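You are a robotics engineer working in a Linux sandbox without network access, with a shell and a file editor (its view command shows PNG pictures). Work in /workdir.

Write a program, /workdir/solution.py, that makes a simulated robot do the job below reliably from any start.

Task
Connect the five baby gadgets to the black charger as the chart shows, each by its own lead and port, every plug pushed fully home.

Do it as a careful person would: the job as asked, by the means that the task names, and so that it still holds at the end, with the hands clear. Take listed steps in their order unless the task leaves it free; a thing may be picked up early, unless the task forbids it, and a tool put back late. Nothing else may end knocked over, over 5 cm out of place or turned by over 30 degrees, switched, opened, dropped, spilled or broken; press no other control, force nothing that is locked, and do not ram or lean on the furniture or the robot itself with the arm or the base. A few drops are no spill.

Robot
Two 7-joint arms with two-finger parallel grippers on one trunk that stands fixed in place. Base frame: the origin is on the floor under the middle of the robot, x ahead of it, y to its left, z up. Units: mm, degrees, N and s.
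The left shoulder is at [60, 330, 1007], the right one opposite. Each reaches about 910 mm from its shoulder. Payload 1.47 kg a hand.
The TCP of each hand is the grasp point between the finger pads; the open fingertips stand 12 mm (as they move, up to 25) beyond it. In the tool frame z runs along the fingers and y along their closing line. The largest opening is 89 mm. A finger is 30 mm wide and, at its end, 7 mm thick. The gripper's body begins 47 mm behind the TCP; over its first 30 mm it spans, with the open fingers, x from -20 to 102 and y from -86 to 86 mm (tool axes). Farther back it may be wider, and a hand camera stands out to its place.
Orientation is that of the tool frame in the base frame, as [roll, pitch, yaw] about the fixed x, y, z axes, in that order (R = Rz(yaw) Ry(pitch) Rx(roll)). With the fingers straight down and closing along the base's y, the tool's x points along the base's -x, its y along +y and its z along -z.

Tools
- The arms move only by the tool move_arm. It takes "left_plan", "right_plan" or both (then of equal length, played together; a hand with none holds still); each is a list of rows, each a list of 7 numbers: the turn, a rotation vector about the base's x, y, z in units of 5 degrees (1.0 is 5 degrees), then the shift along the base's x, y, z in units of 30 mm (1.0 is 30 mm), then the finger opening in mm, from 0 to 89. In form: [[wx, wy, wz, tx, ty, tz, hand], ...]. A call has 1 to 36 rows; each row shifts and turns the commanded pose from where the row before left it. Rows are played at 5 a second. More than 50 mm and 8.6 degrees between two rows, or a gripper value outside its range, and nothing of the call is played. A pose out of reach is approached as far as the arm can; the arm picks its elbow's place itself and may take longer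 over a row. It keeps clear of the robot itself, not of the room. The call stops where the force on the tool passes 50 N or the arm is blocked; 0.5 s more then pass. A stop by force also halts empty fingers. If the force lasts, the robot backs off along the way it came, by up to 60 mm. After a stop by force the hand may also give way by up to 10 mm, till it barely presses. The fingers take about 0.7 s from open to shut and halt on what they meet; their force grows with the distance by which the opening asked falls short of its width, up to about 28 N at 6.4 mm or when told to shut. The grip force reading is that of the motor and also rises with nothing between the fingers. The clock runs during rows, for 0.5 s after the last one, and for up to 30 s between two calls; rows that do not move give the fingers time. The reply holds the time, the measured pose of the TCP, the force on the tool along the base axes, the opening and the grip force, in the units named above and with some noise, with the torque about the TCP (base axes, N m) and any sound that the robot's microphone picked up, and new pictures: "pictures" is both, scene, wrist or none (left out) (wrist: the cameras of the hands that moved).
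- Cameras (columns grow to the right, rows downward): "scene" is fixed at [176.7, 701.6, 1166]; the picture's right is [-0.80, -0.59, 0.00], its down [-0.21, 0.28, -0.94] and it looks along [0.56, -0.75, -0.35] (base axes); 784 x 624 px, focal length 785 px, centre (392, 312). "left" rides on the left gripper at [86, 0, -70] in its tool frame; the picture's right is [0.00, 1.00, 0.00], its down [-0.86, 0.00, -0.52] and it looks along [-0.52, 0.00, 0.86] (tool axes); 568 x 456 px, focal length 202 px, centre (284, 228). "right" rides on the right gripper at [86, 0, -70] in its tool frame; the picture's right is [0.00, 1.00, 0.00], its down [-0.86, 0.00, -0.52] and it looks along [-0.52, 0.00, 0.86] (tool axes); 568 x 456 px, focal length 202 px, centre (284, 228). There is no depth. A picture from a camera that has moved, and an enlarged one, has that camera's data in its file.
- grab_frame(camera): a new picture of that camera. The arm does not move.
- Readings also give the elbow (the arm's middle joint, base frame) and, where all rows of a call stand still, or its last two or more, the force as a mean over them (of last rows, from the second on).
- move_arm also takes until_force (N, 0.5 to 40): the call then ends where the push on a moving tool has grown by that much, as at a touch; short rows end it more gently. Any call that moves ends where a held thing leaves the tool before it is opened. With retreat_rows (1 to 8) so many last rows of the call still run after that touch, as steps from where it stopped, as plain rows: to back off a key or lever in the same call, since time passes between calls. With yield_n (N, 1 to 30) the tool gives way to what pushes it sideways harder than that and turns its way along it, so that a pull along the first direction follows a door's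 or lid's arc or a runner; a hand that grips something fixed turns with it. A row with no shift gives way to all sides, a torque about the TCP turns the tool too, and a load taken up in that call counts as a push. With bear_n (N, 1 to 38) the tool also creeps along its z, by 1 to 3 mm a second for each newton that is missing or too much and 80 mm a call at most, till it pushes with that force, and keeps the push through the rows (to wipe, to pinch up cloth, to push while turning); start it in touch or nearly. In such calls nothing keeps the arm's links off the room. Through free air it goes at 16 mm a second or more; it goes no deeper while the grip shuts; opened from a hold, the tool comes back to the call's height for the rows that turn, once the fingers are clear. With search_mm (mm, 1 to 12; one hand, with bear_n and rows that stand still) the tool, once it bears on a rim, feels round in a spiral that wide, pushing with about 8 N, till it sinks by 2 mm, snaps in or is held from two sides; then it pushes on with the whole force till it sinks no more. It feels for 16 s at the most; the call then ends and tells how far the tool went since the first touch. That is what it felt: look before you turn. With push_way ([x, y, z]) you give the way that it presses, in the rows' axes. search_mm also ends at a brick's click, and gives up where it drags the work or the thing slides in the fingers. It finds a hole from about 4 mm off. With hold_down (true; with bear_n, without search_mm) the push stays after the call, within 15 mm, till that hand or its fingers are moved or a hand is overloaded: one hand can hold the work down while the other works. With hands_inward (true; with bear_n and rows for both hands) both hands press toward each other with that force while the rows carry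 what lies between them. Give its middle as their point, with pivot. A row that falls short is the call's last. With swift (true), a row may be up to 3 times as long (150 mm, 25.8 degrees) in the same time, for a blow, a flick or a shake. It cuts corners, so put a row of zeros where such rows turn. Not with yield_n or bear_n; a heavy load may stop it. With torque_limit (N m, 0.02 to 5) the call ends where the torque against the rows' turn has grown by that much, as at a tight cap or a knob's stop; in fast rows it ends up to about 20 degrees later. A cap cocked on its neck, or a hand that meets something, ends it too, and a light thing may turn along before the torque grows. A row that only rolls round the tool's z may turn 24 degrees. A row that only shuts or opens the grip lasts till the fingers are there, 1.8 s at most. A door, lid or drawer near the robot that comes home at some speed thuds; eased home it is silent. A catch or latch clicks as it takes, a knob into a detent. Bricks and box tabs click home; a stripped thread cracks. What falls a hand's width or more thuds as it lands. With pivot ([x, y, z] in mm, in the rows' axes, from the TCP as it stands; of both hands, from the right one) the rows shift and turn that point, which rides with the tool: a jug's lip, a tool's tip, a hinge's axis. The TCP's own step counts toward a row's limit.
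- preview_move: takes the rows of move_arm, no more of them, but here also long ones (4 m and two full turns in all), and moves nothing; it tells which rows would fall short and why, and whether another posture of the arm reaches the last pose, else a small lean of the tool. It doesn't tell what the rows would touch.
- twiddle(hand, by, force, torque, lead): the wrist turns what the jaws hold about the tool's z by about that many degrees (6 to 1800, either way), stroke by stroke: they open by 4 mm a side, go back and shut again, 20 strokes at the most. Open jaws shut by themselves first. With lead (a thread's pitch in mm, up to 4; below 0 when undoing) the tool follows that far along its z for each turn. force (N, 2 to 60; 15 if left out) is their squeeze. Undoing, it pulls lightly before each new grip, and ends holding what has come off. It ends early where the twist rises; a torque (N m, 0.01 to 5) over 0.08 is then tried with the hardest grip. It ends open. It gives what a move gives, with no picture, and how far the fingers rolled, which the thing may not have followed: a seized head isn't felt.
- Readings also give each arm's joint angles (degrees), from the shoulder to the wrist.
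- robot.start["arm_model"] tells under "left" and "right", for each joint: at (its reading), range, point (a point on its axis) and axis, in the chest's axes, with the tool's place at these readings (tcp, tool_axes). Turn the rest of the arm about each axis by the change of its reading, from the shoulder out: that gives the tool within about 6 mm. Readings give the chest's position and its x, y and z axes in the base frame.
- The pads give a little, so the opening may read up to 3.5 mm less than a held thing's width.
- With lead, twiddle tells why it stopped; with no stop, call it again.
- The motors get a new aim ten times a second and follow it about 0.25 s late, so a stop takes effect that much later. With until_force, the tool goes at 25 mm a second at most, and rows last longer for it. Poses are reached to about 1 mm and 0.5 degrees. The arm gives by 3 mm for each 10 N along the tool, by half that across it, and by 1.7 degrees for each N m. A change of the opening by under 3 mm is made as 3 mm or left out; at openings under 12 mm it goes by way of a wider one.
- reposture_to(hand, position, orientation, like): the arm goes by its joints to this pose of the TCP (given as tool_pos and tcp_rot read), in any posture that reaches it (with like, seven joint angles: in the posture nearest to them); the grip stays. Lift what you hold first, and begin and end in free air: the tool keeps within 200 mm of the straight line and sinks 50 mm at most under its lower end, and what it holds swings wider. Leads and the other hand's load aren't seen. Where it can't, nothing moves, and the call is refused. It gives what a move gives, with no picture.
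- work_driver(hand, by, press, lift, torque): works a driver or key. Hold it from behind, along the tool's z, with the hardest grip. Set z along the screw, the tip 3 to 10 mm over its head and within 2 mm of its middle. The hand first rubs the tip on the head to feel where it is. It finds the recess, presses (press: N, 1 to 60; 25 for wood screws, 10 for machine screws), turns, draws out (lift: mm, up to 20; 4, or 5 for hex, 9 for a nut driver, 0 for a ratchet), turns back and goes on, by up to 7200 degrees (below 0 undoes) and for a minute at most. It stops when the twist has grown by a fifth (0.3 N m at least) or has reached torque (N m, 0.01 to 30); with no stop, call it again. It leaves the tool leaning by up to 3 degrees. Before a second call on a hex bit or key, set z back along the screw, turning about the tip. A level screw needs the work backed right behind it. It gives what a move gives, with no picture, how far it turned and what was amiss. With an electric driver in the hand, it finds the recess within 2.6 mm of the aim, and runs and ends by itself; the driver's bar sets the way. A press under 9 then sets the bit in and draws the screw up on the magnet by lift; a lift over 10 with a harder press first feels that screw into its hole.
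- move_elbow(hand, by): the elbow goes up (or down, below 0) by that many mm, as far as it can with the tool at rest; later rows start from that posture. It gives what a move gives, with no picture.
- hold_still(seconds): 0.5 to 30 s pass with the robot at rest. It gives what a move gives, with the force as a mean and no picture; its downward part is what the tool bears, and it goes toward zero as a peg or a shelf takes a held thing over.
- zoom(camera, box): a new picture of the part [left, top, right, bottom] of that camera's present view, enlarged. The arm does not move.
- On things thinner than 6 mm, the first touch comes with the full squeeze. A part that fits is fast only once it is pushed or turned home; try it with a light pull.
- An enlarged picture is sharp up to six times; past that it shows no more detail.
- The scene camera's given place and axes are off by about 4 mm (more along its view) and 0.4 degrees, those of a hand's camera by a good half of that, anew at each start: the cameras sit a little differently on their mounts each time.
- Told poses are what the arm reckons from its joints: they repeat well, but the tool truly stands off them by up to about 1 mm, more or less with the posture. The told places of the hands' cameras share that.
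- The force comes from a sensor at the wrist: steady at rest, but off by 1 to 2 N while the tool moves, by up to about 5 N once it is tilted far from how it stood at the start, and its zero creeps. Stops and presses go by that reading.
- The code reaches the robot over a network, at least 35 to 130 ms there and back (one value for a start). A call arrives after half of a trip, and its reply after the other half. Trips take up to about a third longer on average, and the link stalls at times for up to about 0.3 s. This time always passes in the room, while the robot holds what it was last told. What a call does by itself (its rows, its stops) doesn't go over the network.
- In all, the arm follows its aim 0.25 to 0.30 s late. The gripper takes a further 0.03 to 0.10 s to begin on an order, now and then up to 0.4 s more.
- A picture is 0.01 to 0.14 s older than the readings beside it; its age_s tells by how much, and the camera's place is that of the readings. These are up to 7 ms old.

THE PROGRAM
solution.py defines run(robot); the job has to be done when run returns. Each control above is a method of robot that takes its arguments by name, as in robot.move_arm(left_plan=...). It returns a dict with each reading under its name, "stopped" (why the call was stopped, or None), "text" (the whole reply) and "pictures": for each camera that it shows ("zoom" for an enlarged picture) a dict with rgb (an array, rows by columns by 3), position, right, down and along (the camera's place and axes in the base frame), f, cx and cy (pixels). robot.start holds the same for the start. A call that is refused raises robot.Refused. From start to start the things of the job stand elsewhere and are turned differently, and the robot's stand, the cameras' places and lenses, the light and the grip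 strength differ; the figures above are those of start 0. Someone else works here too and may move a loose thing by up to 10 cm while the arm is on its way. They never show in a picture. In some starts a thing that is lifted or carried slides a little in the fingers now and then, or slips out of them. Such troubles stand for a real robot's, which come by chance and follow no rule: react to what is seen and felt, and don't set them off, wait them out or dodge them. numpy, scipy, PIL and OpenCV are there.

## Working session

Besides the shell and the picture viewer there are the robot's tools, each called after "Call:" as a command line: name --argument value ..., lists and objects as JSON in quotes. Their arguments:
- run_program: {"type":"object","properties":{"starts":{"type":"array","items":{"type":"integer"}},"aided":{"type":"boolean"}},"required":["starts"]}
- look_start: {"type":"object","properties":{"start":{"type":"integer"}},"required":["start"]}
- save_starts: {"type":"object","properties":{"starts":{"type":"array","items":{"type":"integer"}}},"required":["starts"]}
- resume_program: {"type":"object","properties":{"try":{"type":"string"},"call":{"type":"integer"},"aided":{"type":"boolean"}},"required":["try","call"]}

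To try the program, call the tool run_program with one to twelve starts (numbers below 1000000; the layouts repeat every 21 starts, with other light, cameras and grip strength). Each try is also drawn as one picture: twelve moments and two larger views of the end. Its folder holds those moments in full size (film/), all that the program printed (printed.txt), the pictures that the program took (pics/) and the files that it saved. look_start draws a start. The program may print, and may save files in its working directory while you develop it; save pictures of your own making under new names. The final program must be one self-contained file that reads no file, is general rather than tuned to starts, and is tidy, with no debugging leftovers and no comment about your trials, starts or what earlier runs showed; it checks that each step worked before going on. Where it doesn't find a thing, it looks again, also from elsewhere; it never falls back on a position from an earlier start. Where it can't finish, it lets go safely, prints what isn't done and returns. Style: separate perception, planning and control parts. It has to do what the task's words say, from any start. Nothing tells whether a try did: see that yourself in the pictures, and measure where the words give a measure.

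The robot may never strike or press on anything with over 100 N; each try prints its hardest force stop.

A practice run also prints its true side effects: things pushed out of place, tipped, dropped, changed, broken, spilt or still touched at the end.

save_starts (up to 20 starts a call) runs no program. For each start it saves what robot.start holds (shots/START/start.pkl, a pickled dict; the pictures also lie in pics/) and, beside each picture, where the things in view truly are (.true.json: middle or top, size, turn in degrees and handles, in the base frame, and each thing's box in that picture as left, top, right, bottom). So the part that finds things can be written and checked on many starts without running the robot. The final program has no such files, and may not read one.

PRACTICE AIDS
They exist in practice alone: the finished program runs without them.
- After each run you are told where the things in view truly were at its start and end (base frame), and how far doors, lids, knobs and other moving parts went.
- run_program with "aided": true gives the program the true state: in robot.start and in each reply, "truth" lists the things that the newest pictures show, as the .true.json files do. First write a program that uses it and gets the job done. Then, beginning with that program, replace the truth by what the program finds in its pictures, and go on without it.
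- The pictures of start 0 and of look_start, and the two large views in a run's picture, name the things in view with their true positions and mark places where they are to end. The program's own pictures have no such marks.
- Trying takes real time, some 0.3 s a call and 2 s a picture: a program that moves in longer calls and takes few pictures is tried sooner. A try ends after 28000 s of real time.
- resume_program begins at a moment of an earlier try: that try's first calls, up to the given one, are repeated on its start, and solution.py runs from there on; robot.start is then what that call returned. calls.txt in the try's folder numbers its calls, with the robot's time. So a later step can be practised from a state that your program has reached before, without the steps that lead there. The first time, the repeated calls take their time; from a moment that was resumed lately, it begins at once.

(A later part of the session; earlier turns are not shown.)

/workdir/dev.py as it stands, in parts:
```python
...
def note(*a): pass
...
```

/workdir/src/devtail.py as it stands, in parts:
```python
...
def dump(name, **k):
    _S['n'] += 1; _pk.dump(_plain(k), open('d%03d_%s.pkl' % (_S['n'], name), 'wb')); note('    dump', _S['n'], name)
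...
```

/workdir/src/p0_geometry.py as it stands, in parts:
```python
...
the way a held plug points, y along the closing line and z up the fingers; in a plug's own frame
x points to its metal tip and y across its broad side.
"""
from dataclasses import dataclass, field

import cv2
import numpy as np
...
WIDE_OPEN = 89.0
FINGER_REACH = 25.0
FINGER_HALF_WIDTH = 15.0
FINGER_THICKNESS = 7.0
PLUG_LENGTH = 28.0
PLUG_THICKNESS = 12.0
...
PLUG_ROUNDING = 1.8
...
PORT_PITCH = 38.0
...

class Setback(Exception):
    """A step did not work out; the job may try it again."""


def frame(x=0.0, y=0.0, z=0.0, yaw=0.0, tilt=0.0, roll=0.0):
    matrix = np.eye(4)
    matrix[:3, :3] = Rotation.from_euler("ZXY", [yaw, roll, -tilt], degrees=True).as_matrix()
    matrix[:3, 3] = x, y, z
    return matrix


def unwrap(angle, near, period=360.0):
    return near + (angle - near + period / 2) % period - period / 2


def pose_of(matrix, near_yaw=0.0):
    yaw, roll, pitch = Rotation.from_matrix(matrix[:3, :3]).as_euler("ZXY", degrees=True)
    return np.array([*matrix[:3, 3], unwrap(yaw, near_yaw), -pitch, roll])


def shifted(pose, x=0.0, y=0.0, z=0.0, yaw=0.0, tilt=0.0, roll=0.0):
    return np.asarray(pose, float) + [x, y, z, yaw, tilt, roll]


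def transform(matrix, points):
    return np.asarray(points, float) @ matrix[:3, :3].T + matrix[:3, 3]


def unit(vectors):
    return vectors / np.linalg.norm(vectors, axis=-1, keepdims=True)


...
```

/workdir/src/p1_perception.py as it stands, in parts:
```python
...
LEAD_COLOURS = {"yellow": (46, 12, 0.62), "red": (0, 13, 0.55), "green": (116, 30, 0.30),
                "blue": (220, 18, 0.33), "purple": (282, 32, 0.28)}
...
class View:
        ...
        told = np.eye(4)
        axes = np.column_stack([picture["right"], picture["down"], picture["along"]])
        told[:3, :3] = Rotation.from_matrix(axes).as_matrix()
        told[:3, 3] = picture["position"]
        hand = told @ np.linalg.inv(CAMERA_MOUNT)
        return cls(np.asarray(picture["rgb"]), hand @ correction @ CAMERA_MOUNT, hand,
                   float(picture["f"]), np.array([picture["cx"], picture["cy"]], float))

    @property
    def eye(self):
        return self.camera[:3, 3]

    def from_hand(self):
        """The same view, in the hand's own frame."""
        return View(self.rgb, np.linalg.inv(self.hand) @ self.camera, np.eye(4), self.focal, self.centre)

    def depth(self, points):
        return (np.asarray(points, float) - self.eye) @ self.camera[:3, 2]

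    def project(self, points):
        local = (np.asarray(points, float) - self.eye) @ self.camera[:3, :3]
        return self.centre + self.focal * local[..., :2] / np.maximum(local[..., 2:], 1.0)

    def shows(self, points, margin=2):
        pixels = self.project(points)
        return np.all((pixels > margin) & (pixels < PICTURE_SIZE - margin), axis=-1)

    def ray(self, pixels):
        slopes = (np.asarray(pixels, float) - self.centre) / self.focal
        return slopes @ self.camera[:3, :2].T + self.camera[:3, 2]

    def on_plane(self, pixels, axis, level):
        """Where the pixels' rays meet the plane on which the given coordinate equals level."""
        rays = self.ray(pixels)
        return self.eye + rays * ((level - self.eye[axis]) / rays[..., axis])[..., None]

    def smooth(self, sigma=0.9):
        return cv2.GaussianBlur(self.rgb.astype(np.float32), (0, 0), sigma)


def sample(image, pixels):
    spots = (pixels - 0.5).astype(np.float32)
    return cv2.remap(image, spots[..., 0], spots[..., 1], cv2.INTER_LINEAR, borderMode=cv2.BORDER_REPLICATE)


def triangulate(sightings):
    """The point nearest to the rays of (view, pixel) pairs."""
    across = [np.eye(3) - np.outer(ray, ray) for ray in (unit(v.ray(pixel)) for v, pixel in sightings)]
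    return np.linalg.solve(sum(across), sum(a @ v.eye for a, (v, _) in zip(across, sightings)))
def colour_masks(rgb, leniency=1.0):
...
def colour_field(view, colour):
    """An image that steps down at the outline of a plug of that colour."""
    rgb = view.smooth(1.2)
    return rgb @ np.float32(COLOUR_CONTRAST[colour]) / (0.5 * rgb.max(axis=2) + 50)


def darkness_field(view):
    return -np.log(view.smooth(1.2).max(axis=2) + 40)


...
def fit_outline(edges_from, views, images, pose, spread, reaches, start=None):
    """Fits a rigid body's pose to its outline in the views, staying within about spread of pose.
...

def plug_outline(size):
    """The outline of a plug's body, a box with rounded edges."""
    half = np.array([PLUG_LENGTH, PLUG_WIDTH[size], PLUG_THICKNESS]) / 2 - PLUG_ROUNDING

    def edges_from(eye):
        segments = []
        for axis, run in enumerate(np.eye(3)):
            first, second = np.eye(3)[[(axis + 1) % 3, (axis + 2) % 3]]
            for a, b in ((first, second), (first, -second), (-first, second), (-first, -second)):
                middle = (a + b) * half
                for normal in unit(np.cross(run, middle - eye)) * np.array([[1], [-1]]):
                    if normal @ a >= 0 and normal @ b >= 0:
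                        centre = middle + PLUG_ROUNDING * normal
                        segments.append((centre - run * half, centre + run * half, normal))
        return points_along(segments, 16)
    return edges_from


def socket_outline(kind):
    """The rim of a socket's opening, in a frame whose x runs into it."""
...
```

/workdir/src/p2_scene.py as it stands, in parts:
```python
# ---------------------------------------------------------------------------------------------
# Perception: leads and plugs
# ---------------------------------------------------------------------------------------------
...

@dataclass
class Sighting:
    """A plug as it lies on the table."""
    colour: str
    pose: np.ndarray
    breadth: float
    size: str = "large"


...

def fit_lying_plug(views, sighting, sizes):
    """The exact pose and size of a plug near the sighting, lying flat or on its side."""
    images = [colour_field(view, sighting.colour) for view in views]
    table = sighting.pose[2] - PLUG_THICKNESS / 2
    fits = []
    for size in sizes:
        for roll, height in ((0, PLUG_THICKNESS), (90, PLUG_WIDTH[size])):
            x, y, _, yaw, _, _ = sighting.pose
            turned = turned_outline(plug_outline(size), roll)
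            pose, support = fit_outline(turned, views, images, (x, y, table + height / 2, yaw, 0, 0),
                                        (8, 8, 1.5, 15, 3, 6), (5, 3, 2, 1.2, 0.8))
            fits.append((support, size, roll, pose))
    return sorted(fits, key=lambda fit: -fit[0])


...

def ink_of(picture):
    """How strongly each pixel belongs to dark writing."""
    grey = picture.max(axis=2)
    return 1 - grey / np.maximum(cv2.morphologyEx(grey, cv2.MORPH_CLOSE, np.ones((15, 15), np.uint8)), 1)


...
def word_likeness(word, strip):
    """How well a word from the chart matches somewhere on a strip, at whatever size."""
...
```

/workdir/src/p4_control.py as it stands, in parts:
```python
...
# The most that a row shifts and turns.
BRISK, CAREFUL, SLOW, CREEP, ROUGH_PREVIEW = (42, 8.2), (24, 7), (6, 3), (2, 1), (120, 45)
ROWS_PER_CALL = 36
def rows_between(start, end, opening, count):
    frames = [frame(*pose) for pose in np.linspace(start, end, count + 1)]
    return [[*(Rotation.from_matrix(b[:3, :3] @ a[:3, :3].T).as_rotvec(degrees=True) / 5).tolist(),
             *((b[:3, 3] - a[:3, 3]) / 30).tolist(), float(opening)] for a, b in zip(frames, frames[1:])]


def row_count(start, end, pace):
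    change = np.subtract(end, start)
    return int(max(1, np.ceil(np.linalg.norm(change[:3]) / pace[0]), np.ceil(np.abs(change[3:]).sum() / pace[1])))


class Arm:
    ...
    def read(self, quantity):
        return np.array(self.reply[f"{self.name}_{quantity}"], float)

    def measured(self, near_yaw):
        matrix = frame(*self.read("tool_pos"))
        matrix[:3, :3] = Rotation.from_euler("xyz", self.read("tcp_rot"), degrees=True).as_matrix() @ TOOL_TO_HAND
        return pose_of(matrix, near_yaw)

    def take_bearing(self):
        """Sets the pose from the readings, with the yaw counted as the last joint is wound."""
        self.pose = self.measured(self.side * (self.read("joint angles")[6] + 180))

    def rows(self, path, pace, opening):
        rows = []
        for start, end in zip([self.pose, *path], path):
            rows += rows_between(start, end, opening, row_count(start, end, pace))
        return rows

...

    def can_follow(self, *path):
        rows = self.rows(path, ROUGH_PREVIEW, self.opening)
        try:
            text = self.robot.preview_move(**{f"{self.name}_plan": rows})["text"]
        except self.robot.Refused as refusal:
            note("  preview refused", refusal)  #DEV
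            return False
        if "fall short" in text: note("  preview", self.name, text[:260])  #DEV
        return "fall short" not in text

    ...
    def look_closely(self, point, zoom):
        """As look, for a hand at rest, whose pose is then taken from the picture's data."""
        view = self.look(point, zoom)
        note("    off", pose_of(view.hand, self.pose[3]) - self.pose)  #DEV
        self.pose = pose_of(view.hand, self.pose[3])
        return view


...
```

View /workdir/v/a.png

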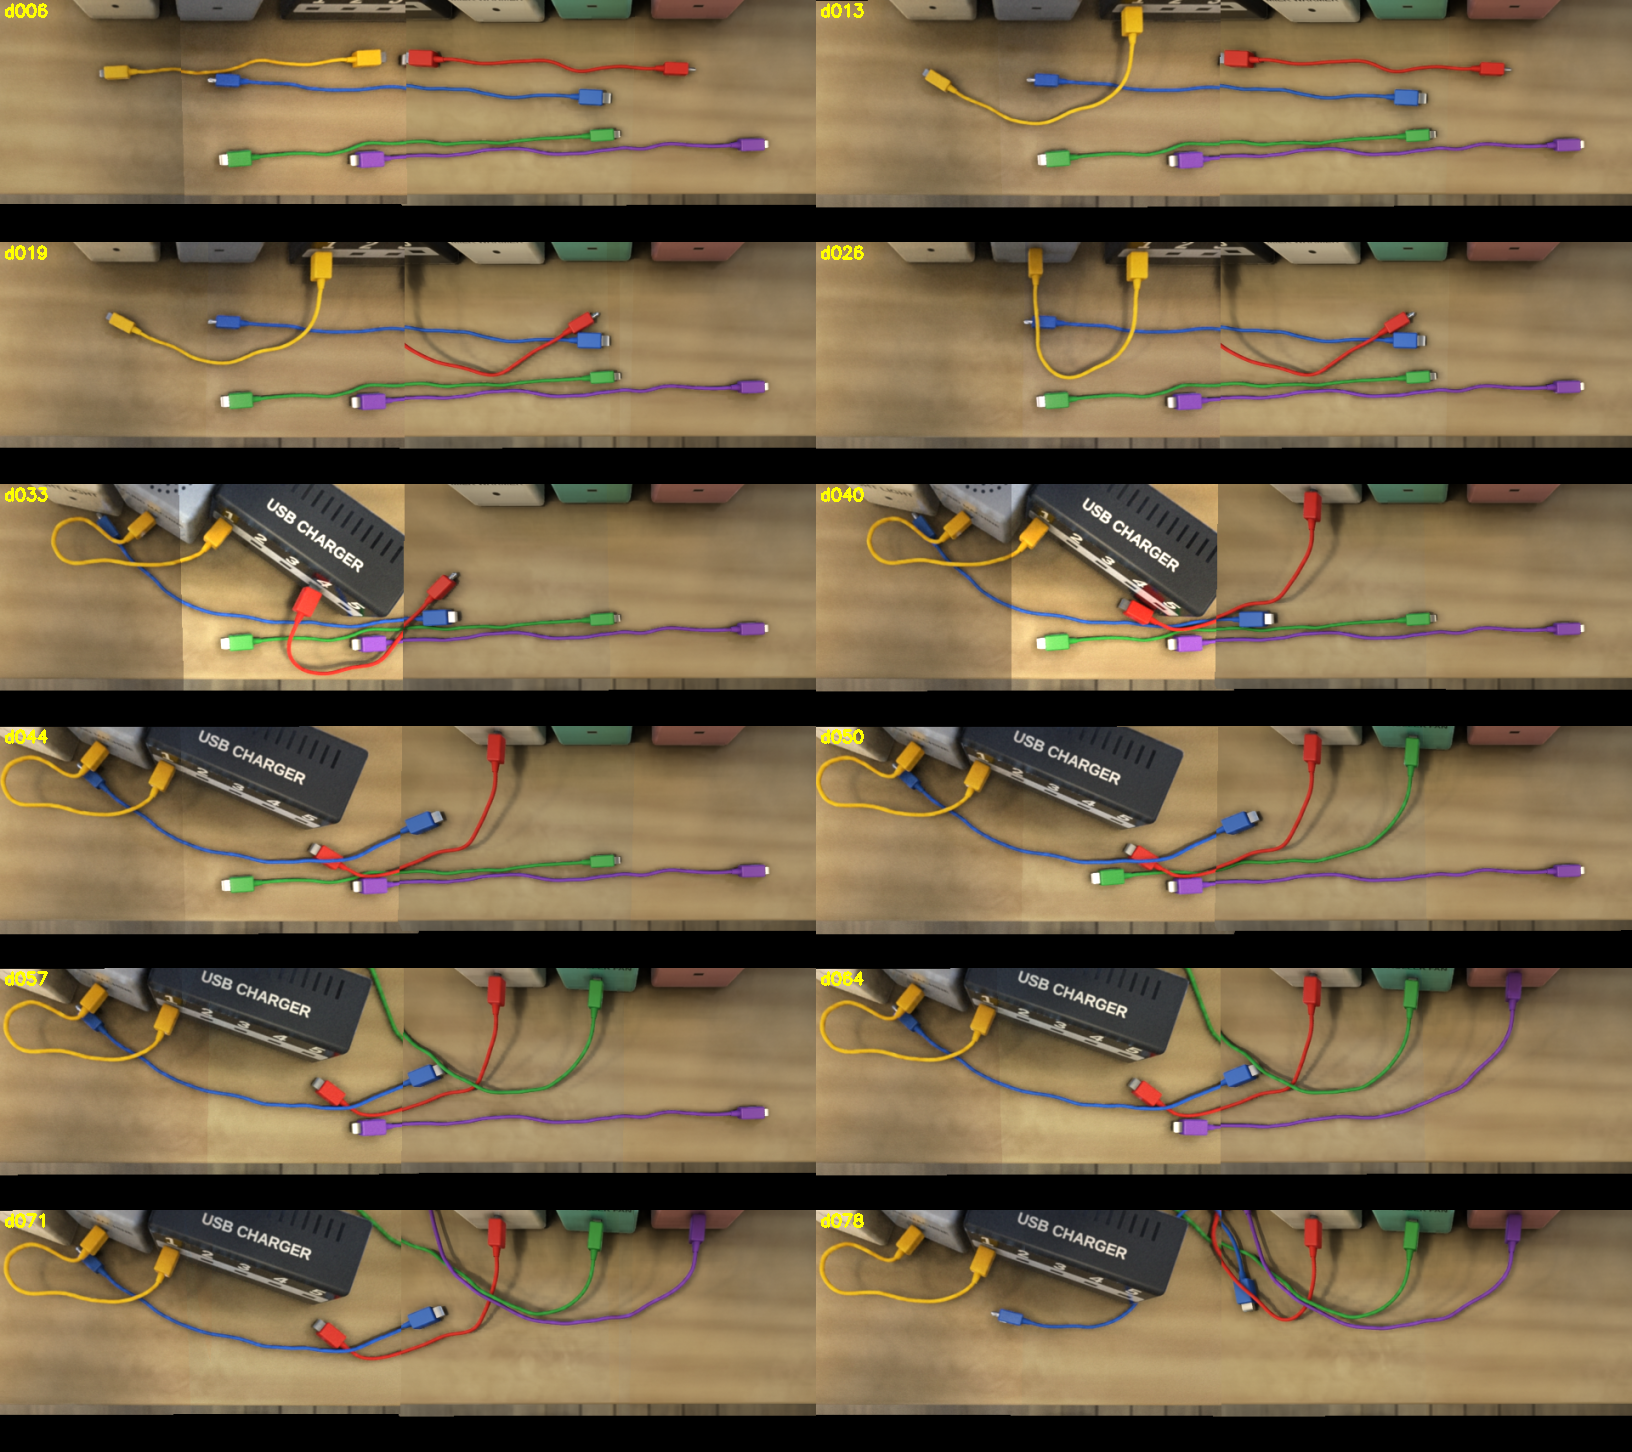

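View /workdir/runs/010_start4/film.png

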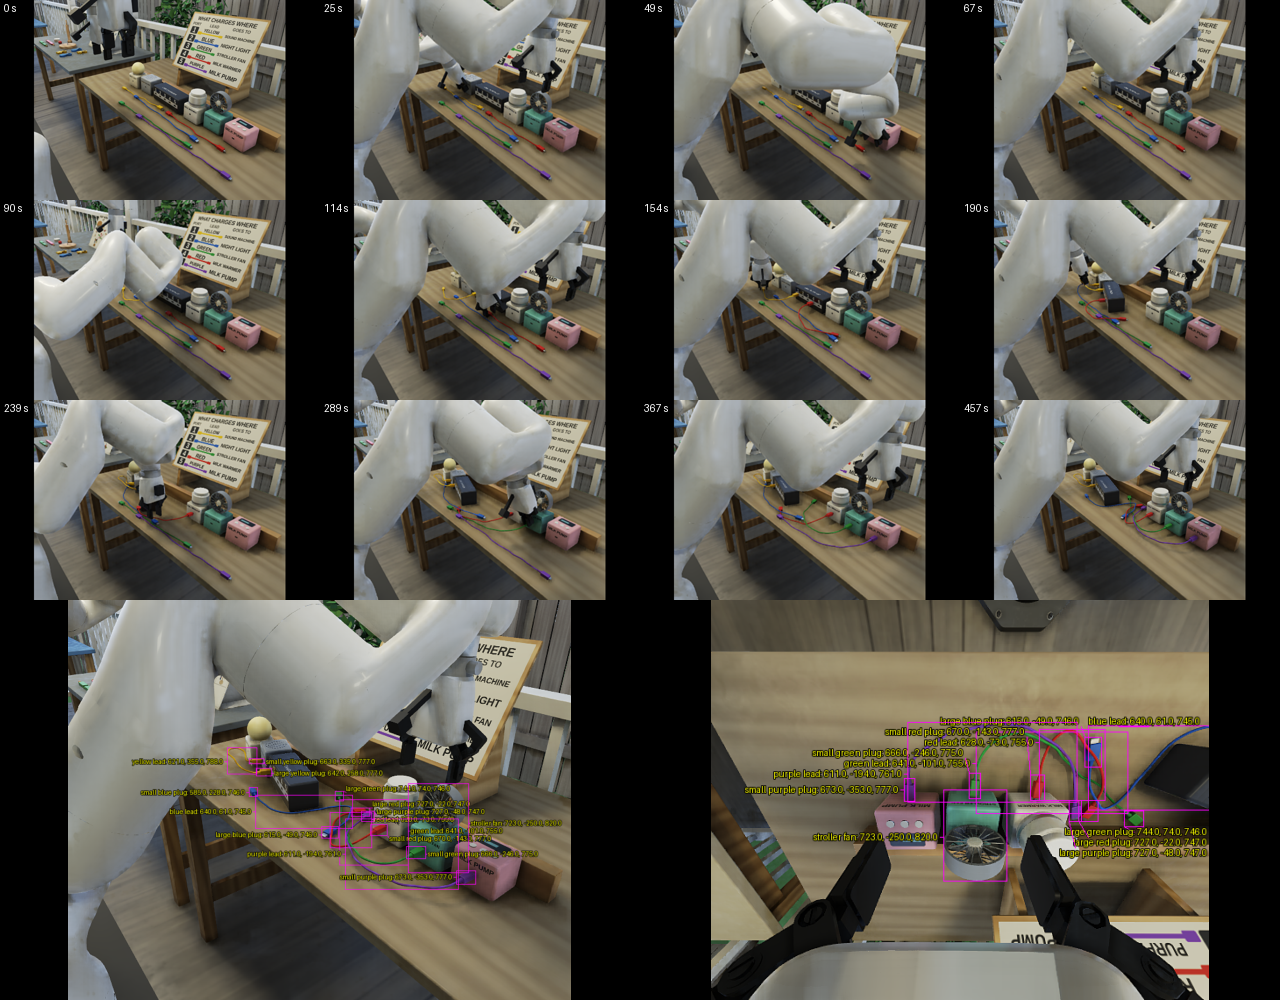

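```bash
cd /workdir && cp -r src src_v1 && python - <<'EOF'
import re
s=open('src/p0_geometry.py').read()
s=s.replace("from dataclasses import dataclass, field\n","from dataclasses import dataclass\nfrom functools import lru_cache\n")
s=s.replace("FINGER_REACH = 25.0","FINGER_REACH = 24.7")
s=s.replace('''def transform(matrix''','''def advanced(pose, ahead, up=0.0):
    """The pose, moved level along its own heading, and up."""
    return shifted(pose, *(ahead * frame(yaw=pose[3])[:2, 0]), up)


def transform(matrix''')
open('src/p0_geometry.py','w').write(s)

s=open('src/p2_scene.py').read()
s=s.replace('''    breadth: float
    size: str = "large"
''','''    breadth: float
''')
a=s.index('def fit_lying_plug'); b=s.index('# ---------------------------------------------------------------------------------------------\n# Perception: sockets')
s=s[:a]+'''def fit_lying_plug(views, sighting):
    """The shape and exact pose of a plug near the sighting, and how well the pictures bear it out."""
    images = [colour_field(view, sighting.colour) for view in views]
    x, y, z, yaw, _, _ = sighting.pose
    fits = []
    for shape in (Shape(size, on_side) for size in PLUG_WIDTH for on_side in (False, True)):
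        resting = (x, y, z + (shape.height - PLUG_THICKNESS) / 2, yaw, 0, 0)
        fits.append((shape, *fit_outline(plug_outline(shape), views, images, resting,
                                         (8, 8, 1.5, 15, 3, 6), (5, 3, 2, 1.2, 0.8))))
    note("  fits", *[f"{u:.2f} {s.size[0]}{int(s.on_side)} {p.round(1).tolist()}" for s, p, u in sorted(fits, key=lambda fit: -fit[2])[:2]])  #DEV
    return max(fits, key=lambda fit: fit[2] - 0.05 * fit[0].on_side)


def fit_held_plug(view, colour, shape, expected, square):
    """A gripped plug's pose in the hand; it is looked for more widely if it isn't as expected."""
    views, images = [view.from_hand()], [colour_field(view, colour)]
    yaw, roll = (0.4, 1.0) if square else (1.0, 5.0)
    pose, support = fit_outline(plug_outline(shape), views, images, expected,
                                (0.7, 0.6, 0.6, yaw, 1.2, roll), (2.5, 1.5, 1, 0.7))
    if support < 0.5:
        starts = [shifted(expected, x=x, z=z, tilt=tilt)
                  for x in (-10, -5, 0, 5, 10) for z in (0, -3) for tilt in (-12, 0, 12)]
        other, better = max((fit_outline(plug_outline(shape), views, images, start, (4, 0.6, 2, yaw, 8, roll),
                                         (3, 2, 1, 0.7)) for start in starts), key=lambda fit: fit[1])
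        note("  wide fit", pose, support, other, better)  #DEV
        if better > support + 0.1:
            return other, better
    return pose, support


def lies_across(view, colour, shape, pose):
    """Whether another lead hides part of a plug, and so lies on top of it."""
    corners = np.array([(x, y, z) for x in (-0.4, 0.6) for y in (-0.35, 0.35) for z in (0, 0.4)])
    corners = transform(frame(*pose), corners * (PLUG_LENGTH, shape.width, shape.height))
    inside = np.zeros(view.rgb.shape[:2], np.uint8)
    cv2.fillConvexPoly(inside, cv2.convexHull(view.project(corners).astype(np.int32)), 1)
    others = np.any([mask for c, mask in colour_masks(view.smooth(1.5)).items() if c != colour], axis=0)
    return others[inside > 0].sum() > 0.06 * inside.sum()


'''+s[b:]
s=s.replace('''def ink_of(picture):''','''def refine_socket(view, socket, yaw):
    """The socket's exact place on its gadget's face, or None if the picture doesn't show it there."""
    image = darkness_field(view)
    for aside in (0, 4, -4, 8, -8):
        expected = (*(socket.position + (0, aside, 0)), yaw, 0, 0)
        pose, support = fit_outline(socket_outline(socket.kind), [view], [image], expected,
                                    (0.05, 3, 2, 0.05, 0.05, 0.05), (2.5, 1.5, 0.8, 0.6))
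        note("  socket", aside, pose[:3] - socket.position, support)  #DEV
        if support > 0.55:
            return pose[:3]
    return None


def ink_of(picture):''')
s=s.replace("@dataclass\nclass Socket:","@dataclass(eq=False)\nclass Socket:")
open('src/p2_scene.py','w').write(s)

s=open('src/p1_perception.py').read()
s=s.replace('''def plug_outline(size):
    """The outline of a plug's body, a box with rounded edges."""
    half = np.array([PLUG_LENGTH, PLUG_WIDTH[size], PLUG_THICKNESS]) / 2 - PLUG_ROUNDING
''','''def plug_outline(shape):
    """The outline of a plug's body, a box with rounded edges."""
    half = np.array([PLUG_LENGTH, shape.width, shape.height]) / 2 - PLUG_ROUNDING
''')
open('src/p1_perception.py','w').write(s)

s=open('src/p0_geometry.py').read()
s=s.replace('''class Setback(Exception):''','''@dataclass(frozen=True)
class Shape:
    """A plug's body, as it lies."""
    size: str
    on_side: bool = False

    @property
    def width(self):
        return PLUG_THICKNESS if self.on_side else PLUG_WIDTH[self.size]

    @property
    def height(self):
        return PLUG_WIDTH[self.size] if self.on_side else PLUG_THICKNESS


class Setback(Exception):''')
s=s.replace("x points to its metal tip and y across its broad side.","x points to its metal tip and z up.")
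open('src/p0_geometry.py','w').write(s)
EOF
cat > src/p3_planning.py <<'EOF'
# ---------------------------------------------------------------------------------------------
# Planning: what goes where, and in which order
# ---------------------------------------------------------------------------------------------

CHARGER_HEIGHT = 74.0
GADGET_HEIGHT = 165.0
LOOP_DEPTH = 135.0


@dataclass(eq=False)
class Connection:
    """One plug and the socket that it belongs in."""
    colour: str
    size: str
    socket: Socket
    other_socket: Socket
    home: bool = False
    tries: int = 0

    def __str__(self):
        return f"{self.size} {self.colour} plug"

    @property
    def seat(self):
        """Where the middle of the plug is once it is home."""
        return self.socket.position - (PLUG_LENGTH / 2, 0, 0)


@dataclass
class Bench:
    """The table's height and the row of sockets, from the robot's left to its right."""
    table: float
    sockets: list

    @property
    def ports(self):
        return [socket for socket in self.sockets if socket.kind == "port"]

    @property
    def gadgets(self):
        return [socket for socket in self.sockets if socket.kind != "port"]

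    @property
    def middle(self):
        return (self.sockets[0].position[1] + self.sockets[-1].position[1]) / 2

    @property
    def line(self):
        """Slope and offset of the line along which most of the fronts stand."""
        x, y, _ = np.transpose([socket.position for socket in self.gadgets])
        slope = np.median([(x[i] - x[k]) / (y[i] - y[k]) for i in range(len(x)) for k in range(i)])
        return slope, np.median(x - slope * y)

    @property
    def yaw(self):
        return -np.degrees(np.arctan(self.line[0]))

    def stands_out(self, socket):
        return np.polyval(self.line, socket.position[1]) - socket.position[0] > 2.5

    def face(self, y):
        """How far ahead the fronts of the gadgets stand."""
        x, ys, _ = np.transpose([socket.position for socket in self.sockets[::-1]])
        return np.interp(y, ys, x)

    def clearance(self, points):
        """The least distance by which points stay in front of the gadgets or above them."""
        x, y, z = np.transpose(points)
        over_charger = np.abs(y - self.ports[2].position[1]) < 3 * PORT_PITCH - 6
        top = self.table + np.where(over_charger, CHARGER_HEIGHT, GADGET_HEIGHT)
        return np.maximum(self.face(y) - x, z - top).min()


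def assign_sockets(chart, bench):
    """The ten connections that the chart asks for; None if its names can't be told apart."""
    likeness = np.array([[word_likeness(word, socket.label) for socket in bench.gadgets] for _, word in chart])
    rows, columns = linear_sum_assignment(-likeness)
    note("likeness", columns, (100 * likeness[rows, columns]).round())  #DEV
    if np.sort(likeness[rows, columns])[1] < 0.6:
        return None
    connections = []
    for (colour, _), port, column in zip(chart, bench.ports, columns):
        gadget = bench.gadgets[column]
        connections += [Connection(colour, "large", port, gadget), Connection(colour, "small", gadget, port)]
    return connections


def cable_bow(seat, end, length, end_is_loose):
    """How a cable that leaves a socket will lie; a loose far end is dragged along if need be."""
    share = np.linspace(0, 1, 50)[:, None]
    weights = (1 - share) ** (3, 2, 1, 0) * share ** (0, 1, 2, 3) * (1, 3, 3, 1)
    out = np.array([-1.0, 0.0])
    arrival = np.array([-0.4, 0.5 * np.sign(seat[1] - end[1])]) if end_is_loose else out

    def bow(reach, to):
        return weights @ [seat, seat + reach * out, to + reach * arrival, to]

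    def span(points):
        return np.linalg.norm(np.diff(points, axis=0), axis=1).sum() + 8

    lure = np.array([min(end[0], seat[0] - LOOP_DEPTH), seat[1]])
    while end_is_loose and span(bow(130, end)) > length and np.linalg.norm(lure - end) > 20:
        end = end + 8 * unit(lure - end)
    return min((bow(reach, end) for reach in range(100, 260, 10)), key=lambda points: abs(span(points) - length))


def crowding(plug, points):
    """How much each point is in the way of the fingers that take a plug, from 0 to 1."""
    x, y, _ = transform(np.linalg.inv(frame(*plug[:2], 0, plug[3])), np.pad(points, ((0, 0), (0, 1)))).T
    return np.exp(-(np.maximum(np.abs(x - 3) - 22, 0) ** 2 + np.maximum(np.abs(y) - 12, 0) ** 2) / 20 ** 2)


def plan_order(loose, connections, table_map, bench, lengths):
    """The order for the plugs of {connection: sighting} that buries the fewest under other leads."""
    partner = {a: b for a in connections for b in connections if a.colour == b.colour and a is not b}
    ends = {colour: frozenset(c for c in connections if c.colour == colour) for colour in LEAD_COLOURS}

    @lru_cache(maxsize=None)
    def cable(colour, done):
        if not done:
            return table_map.points(colour)[::3]
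        first = min(done, key=str)
        other = partner[first]
        if other in done or other not in loose:
            return cable_bow(first.seat[:2], other.seat[:2], lengths[colour], False)
        return cable_bow(first.seat[:2], loose[other].pose[:2], lengths[colour], True)

    @lru_cache(maxsize=None)
    def place(connection, partner_done):
        if not partner_done:
            return loose[connection].pose
        behind, end = cable(connection.colour, frozenset([partner[connection]]))[-2:]
        return np.array([*end, 0, np.degrees(np.arctan2(*(end - behind)[::-1])), 0, 0])

    @lru_cache(maxsize=None)
    def hindrance(connection, partner_done, colour, done):
        points = cable(colour, done)
        plugged = sum(end.home or end in done for end in ends[colour])
        hanging = np.clip((110 - bench.face(points[:, 1]) + points[:, 0]) / 40, 0, 1)
        weight = (0.4, 0.8, 1.3)[plugged] + 2 * hanging * (plugged > 0)
        return 0.02 * (plugged == 2) + np.max(weight * crowding(place(connection, partner_done), points), initial=0)

    def trouble(connection, done):
        partner_done = partner[connection] in done
        plug = place(connection, partner_done)
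        cost = np.clip((50 - bench.face(plug[1]) + plug[0]) / 15, 0, 1)
        cost += 0.002 * np.linalg.norm(plug[:2] - loose[connection].pose[:2]) + 1.5 * connection.tries * (not done)
        return cost + sum(hindrance(connection, partner_done, colour, done & ends[colour])
                          for colour in LEAD_COLOURS if colour != connection.colour)

    @lru_cache(maxsize=None)
    def best(done):
        options = [(trouble(c, done) + best(done | {c})[0], [c] + best(done | {c})[1]) for c in loose if c not in done]
        return min(options, key=lambda option: option[0], default=(0.0, []))

    order = best(frozenset())[1]  #DEV
    note("order", *[f"{c.size[0]}{c.colour[0]}:{trouble(c, frozenset(order[:i])):.1f}" for i, c in enumerate(order)])  #DEV
    return best(frozenset())[1]


# ---------------------------------------------------------------------------------------------
# Planning: grasps and paths
# ---------------------------------------------------------------------------------------------

SHOULDER = np.array([60.0, 330.0])
WRIST_BEHIND_HAND = 245.0
WRIST_REACH = 715.0
# The hand leans back from the gadgets, which are taller than the charger.
GRASP_TILT = {"large": 4.0, "small": 12.0}
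PLUG_STICKS_OUT = 4.5
CARRY_HEIGHT = 92.0
STAND_OFF = 30.0


@dataclass
class Grasp:
    """A hand's pose round a plug. With a sweep, the fingers come down that far ahead and slide back."""
    pose: np.ndarray
    opening: float
    sweep: float
    landing_opening: float
    cost: float

    @property
    def landing(self):
        return advanced(self.pose, self.sweep)


def raised(pose, by):
    """The pose, lifted the way that the hand leans sideways."""
    return shifted(pose, *(by * frame(yaw=pose[3], roll=pose[5])[:3, 2]))


def hand_hull(opening):
    """The outermost points of a hand, in its own frame; the first four are its fingertips' corners."""
    half = opening / 2
    profile = [(15, half + 7, -FINGER_REACH), (15, half + 18, 20), (12, half + 28, 28), (12, half + 37, 35),
               (12, 0.5 * half + 50, 38), (12, 0.6 * half + 57, 41), (20, 53, 47), (20, 53, 110)]
    points = [(fore * x, side * y, z) for x, y, z in profile for fore in (1, -1) for side in (1, -1)]
    return np.array(points + [(x, side * 20, z) for x, z in ((58, 80), (-108, 63)) for side in (1, -1)], float)


def lowest_point(pose, opening):
    return transform(frame(*pose), hand_hull(opening))[:, 2].min()


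def pose_around(plug, opening, tilt, lean, floor):
    """The hand's pose with the plug between its fingers and their lowest corner at floor."""
    front = transform(frame(tilt=tilt), (FINGER_HALF_WIDTH, 0, -FINGER_REACH))
    leaning = frame(*plug[:4], 0, lean)
    pose = pose_of(leaning @ frame(PLUG_LENGTH / 2 - PLUG_STICKS_OUT - front[0], 0, -front[2], tilt=tilt), plug[3])
    return raised(pose, (floor - lowest_point(pose, opening)) / leaning[2, 2])


def plan_grasp(plug, shape, tilt, bench, others, shunned=()):
    """The best way to put the fingers round a plug, clear of the gadgets and of the other leads.

    others are points on those leads; shunned are the sweeps that have come to nothing before.
    """
    x, y, _ = transform(np.linalg.inv(frame(*plug[:2], 0, plug[3])), np.pad(others, ((0, 0), (0, 1)))).T
    middle = PLUG_LENGTH / 2 - PLUG_STICKS_OUT - FINGER_HALF_WIDTH
    options = []
    for lean in (0, 4, -4, 8, -8, 12, -12, 16, -16):
        for play in (12, 8, 5):
            opening = shape.width + play + 6 * abs(np.sin(np.radians(lean)))
            pose = pose_around(plug, opening, tilt, lean, bench.table)
            for sweep in (0, 16, 28, 40, 50, 62, 76):
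                landing_opening = opening if sweep < 50 else 0.0
                hull = [transform(frame(*advanced(pose, ahead)), hand_hull(opening)) for ahead in (0, sweep)]
                if bench.clearance(np.concatenate(hull)) < 2.5:
                    continue
                along = x - middle - sweep
                under = (np.abs(along) < FINGER_HALF_WIDTH + 2) & (np.abs(y) < landing_opening / 2 + FINGER_THICKNESS + 2)
                on_tip = (along > 0) & (x < PLUG_LENGTH / 2 + 18) & (np.abs(y) < 8)
                cost = (0.5 * abs(lean) + 0.2 * (12 - play) + 1.5 * (sweep > 0) + 0.02 * sweep
                        + 1.0 * np.sqrt(np.sum(under | on_tip)) + 4 * sum(abs(sweep - s) < 14 for s in shunned))
                options.append(Grasp(pose, opening, sweep, landing_opening, cost))
    return min(options, key=lambda grasp: grasp.cost, default=None)


def other_leads(table_map, colour):
    return np.concatenate([table_map.points(other) for other in LEAD_COLOURS if other != colour])


def free_place(plug, bench, others):
    """A roomy spot near a plug to lay it down on, not farther from the rest of its lead."""
    def drawback(place):
        depth = bench.face(place[1]) - place[0]
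        return (np.max(crowding(place, others), initial=0) + max(80 - depth, 0, depth - 160) / 15
                + 0.003 * np.linalg.norm(place[:2] - plug[:2]))

    return min((shifted(advanced(plug, -back), x=x) for back in (0, 20, 40, 60) for x in range(-75, 76, 15)),
               key=drawback)


def plug_in_socket(position, yaw, gap):
    """The frame of a plug that is lined up with a socket, with that gap before its body."""
    return frame(*position, yaw) @ frame(-PLUG_LENGTH / 2 - gap)


def unwound_yaw(connection, yaw):
    """The plug's yaw, counted so that turning it to zero lays its cable in a plain bow."""
    side = np.sign(connection.socket.position[1] - connection.other_socket.position[1])
    return unwrap(yaw, 45 * side)


def strain(side, pose):
    """How hard an arm finds a pose: 0 where it is easy, about 1 and more at its limits."""
    wrist = transform(frame(*pose), (0, 0, WRIST_BEHIND_HAND))[:2] - SHOULDER * [1, side]
    last_joint = side * (pose[3] - np.degrees(np.arctan2(wrist[1], wrist[0]))) - 180
    return max(np.linalg.norm(wrist) - WRIST_REACH + 50, 0) / 50 + max(abs(last_joint) - 170, 0) / 40


def ways_to_reach(poses):
    """(side, whole turns added to each yaw) for doing these poses in a row, the easiest first."""
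    ways = [(sum(strain(side, shifted(pose, yaw=turn)) for pose in poses)
             - 1e-4 * side * np.mean([pose[1] for pose in poses]), side, turn)
            for side in (1, -1) for turn in (-360, 0, 360)]
    return [(side, turn) for cost, side, turn in sorted(ways) if cost < 2 * len(poses)]


def carry_path(start, goal, bench):
    """From near the table up, over what is plugged in already, and down to the goal."""
    def above(pose):
        return np.array([min(pose[0], bench.face(pose[1]) - 80), pose[1], bench.table + CARRY_HEIGHT, *pose[3:]])

    return [above(start), above(goal), goal]


def feeling_pattern():
    """Offsets (aside, up) at which to try a socket, the likeliest first."""
    grid = [(0.6 * i, 0.6 * k) for i in range(-2, 3) for k in range(-3, 4)]
    return sorted(grid, key=lambda offset: np.hypot(1.7 * offset[0], offset[1] - 0.01))


EOF
python - <<'EOF'
s=open('/workdir/src/p4_control.py').read()
a=s.index('    def rows(self'); b=s.index('    def can_follow')
s=s[:a]+'''    @property
    def width(self):
        return float(self.read("grip_width"))

    @property
    def holds_plug(self):
        return self.opening == 0 and self.width > PLUG_THICKNESS - 3

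    def rows(self, path, pace):
        return [row for start, end in zip([self.pose, *path], path)
                for row in rows_between(start, end, self.opening, row_count(start, end, pace))]

    def still_rows(self, count):
        return [[0.0] * 6 + [float(self.opening)]] * count

    def ran_to(self, goal):
        """Takes over the outcome of rows that lead to the goal; tells whether all were played."""
        if self.reply["stopped"]:
            self.take_bearing()
            return False
        self.pose = np.array(goal, float)
        return True

    def arrived(self, goal):
        """As ran_to, but also asks that the hand is really there."""
        off = np.abs(self.measured(goal[3]) - goal)
        if self.ran_to(goal) and off[:3].max() < 5 and off[3:].max() < 3:
            return True
        note("  short", self.name, np.array(goal), self.measured(goal[3]), str(self.reply["stopped"])[:90], self.read("ft_force"), self.read("joint angles"))  #DEV
        self.take_bearing()
        return False

    def play(self, rows, **options):
        for first in range(0, len(rows), ROWS_PER_CALL):
            self.reply = self.robot.move_arm(**{f"{self.name}_plan": rows[first:first + ROWS_PER_CALL]}, **options)
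            if self.reply["stopped"]:
                break

    def move(self, *path, pace=BRISK, opening=None, settle=0):
        """Moves through free air."""
        self.opening = self.opening if opening is None else opening
        self.play(self.rows(path, pace) + self.still_rows(settle))
        if not self.arrived(path[-1]):
            raise Setback(f"the {self.name} hand did not get where it should")

    def press(self, *path, pace, settle=0):
        """Moves where something may hold the hand back by a few millimetres."""
        self.play(self.rows(path, pace) + self.still_rows(settle))
        if not self.ran_to(path[-1]):
            note("  press stopped", self.reply["stopped"])  #DEV
            raise Setback(f"the {self.name} hand was stopped")

    def feel(self, *path, force, pace):
        """Moves along the path till something pushes back; tells whether anything did."""
        self.play(self.rows(path, pace), until_force=force)
        return not self.ran_to(path[-1])

    def grip(self, opening):
        self.opening = opening
        self.play(self.still_rows(2))

'''+s[b:]
s=s.replace("rows = self.rows(path, ROUGH_PREVIEW, self.opening)","rows = self.rows(path, ROUGH_PREVIEW)")
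s=s.replace('''        note("    off", pose_of(view.hand, self.pose[3]) - self.pose)  #DEV\n''','')
s=s.replace("BRISK, CAREFUL, SLOW, CREEP, ROUGH_PREVIEW = (42, 8.2), (24, 7), (6, 3), (2, 1), (120, 45)",
"BRISK, CAREFUL, SLOW, CREEP, INCHING = (42, 8.2), (24, 7), (5, 3), (2, 1), (1.2, 1)\nROUGH_PREVIEW = (120, 45)")
s+='''class Hold:
    """A plug between an arm's fingers."""

    def __init__(self, arm, colour, shape, in_hand, spare_place):
        self.arm, self.colour, self.shape = arm, colour, shape
        self.in_hand = in_hand
        self.spare_place = spare_place
        self.lag = np.zeros(6)

    @property
    def plug(self):
        return pose_of(frame(*self.arm.pose) @ frame(*self.in_hand), self.arm.pose[3])

    @property
    def sticks_out(self):
        """How far the plug's body stands out ahead of the fingers."""
        corner = transform(np.linalg.inv(frame(*self.in_hand)), (FINGER_HALF_WIDTH, 0, -FINGER_REACH))
        return PLUG_LENGTH / 2 - corner[0]

    @property
    def is_sound(self):
        """Whether the plug sits well enough in the fingers to be pushed home."""
        lean = -self.in_hand[4] - GRASP_TILT[self.shape.size]
        return 1.5 < self.sticks_out < 12 and self.in_hand[2] > -FINGER_REACH - 2.5 and -4 < lean < 14

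    def hand_for(self, plug_frame, near_yaw):
        return pose_of(plug_frame @ np.linalg.inv(frame(*self.in_hand)), near_yaw)

    def measure(self, view):
        """Finds the plug's pose in the hand from a picture."""
        excess = self.arm.width - self.shape.width
        if not -1.5 < excess < 3:
            note("  width", self.arm.width)  #DEV
            raise Setback("the fingers are not closed on the plug alone")
        square = excess < 0.3
        expected = self.in_hand * (1, 0, 1, 0, 1, not square)
        pose, support = fit_held_plug(view, self.colour, self.shape, expected, square)
        note("  held", self.arm.width, "was", self.in_hand, "is", pose, support); dump("held", view=view, colour=self.colour, shape=self.shape, was=self.in_hand, pose=pose, width=self.arm.width)  #DEV
        if support < 0.3:
            raise Setback("the plug can't be made out between the fingers")
        self.in_hand = pose

    def approach(self, near, far):
        """Comes to near and on to far, always the same way round so that the joints' play repeats."""
        arm = self.arm
        near, far = near - self.lag, far - self.lag
        clear = np.array([min(arm.pose[0], near[0]), *arm.pose[1:]])
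        turning = shifted(near, x=-3.5, y=-3)
        rows = arm.rows([clear, turning], SLOW) + arm.still_rows(1)
        arm.pose = turning
        arm.play(rows + arm.rows([near], SLOW) + arm.still_rows(1))
        arm.ran_to(near)
        arm.press(far, pace=CREEP, settle=2)
        return arm.measured(far[3])

    def find_opening(self, hand_at, tip, offsets):
        """Sets the tip on the socket at one offset after another; gives the one at which it went in."""
        for _ in range(3):
            error = self.approach(hand_at(tip + 6), hand_at(tip + 2)) - hand_at(tip + 2)
            self.lag += error
            note("  rehearse", error)  #DEV
            if np.abs(error[1:3]).max() < 0.3:
                break
        for aside, up in offsets:
            offset = shifted(np.zeros(6), y=aside, z=up)
            reached = self.approach(hand_at(tip + 3) + offset, hand_at(tip - 3.6) + offset) - hand_at(tip)
            note("  peck", round(aside, 1), round(up, 1), reached, self.arm.read("ft_force"))  #DEV
            if reached[0] > 1.8:
                return offset
        return None

    def push_home(self, home):
        """Pushes straight in, harder and harder; tells whether the plug is then fast in its socket."""
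        arm = self.arm
        for force in (18, 26, 34):
            arm.feel(shifted(home - self.lag, x=force / 2.5), force=force, pace=INCHING)
            snapped = "snap" in arm.reply["text"]
            note("  push", force, snapped, arm.measured(home[3]) - home, arm.read("ft_force"), arm.width, str(arm.reply["stopped"])[:60])  #DEV
            if snapped:
                return True
            if arm.measured(home[3])[0] < home[0] - 4:
                return False
        return False


'''
open('/workdir/src/p4_control.py','w').write(s)
EOF
```

```text
(no output)
```

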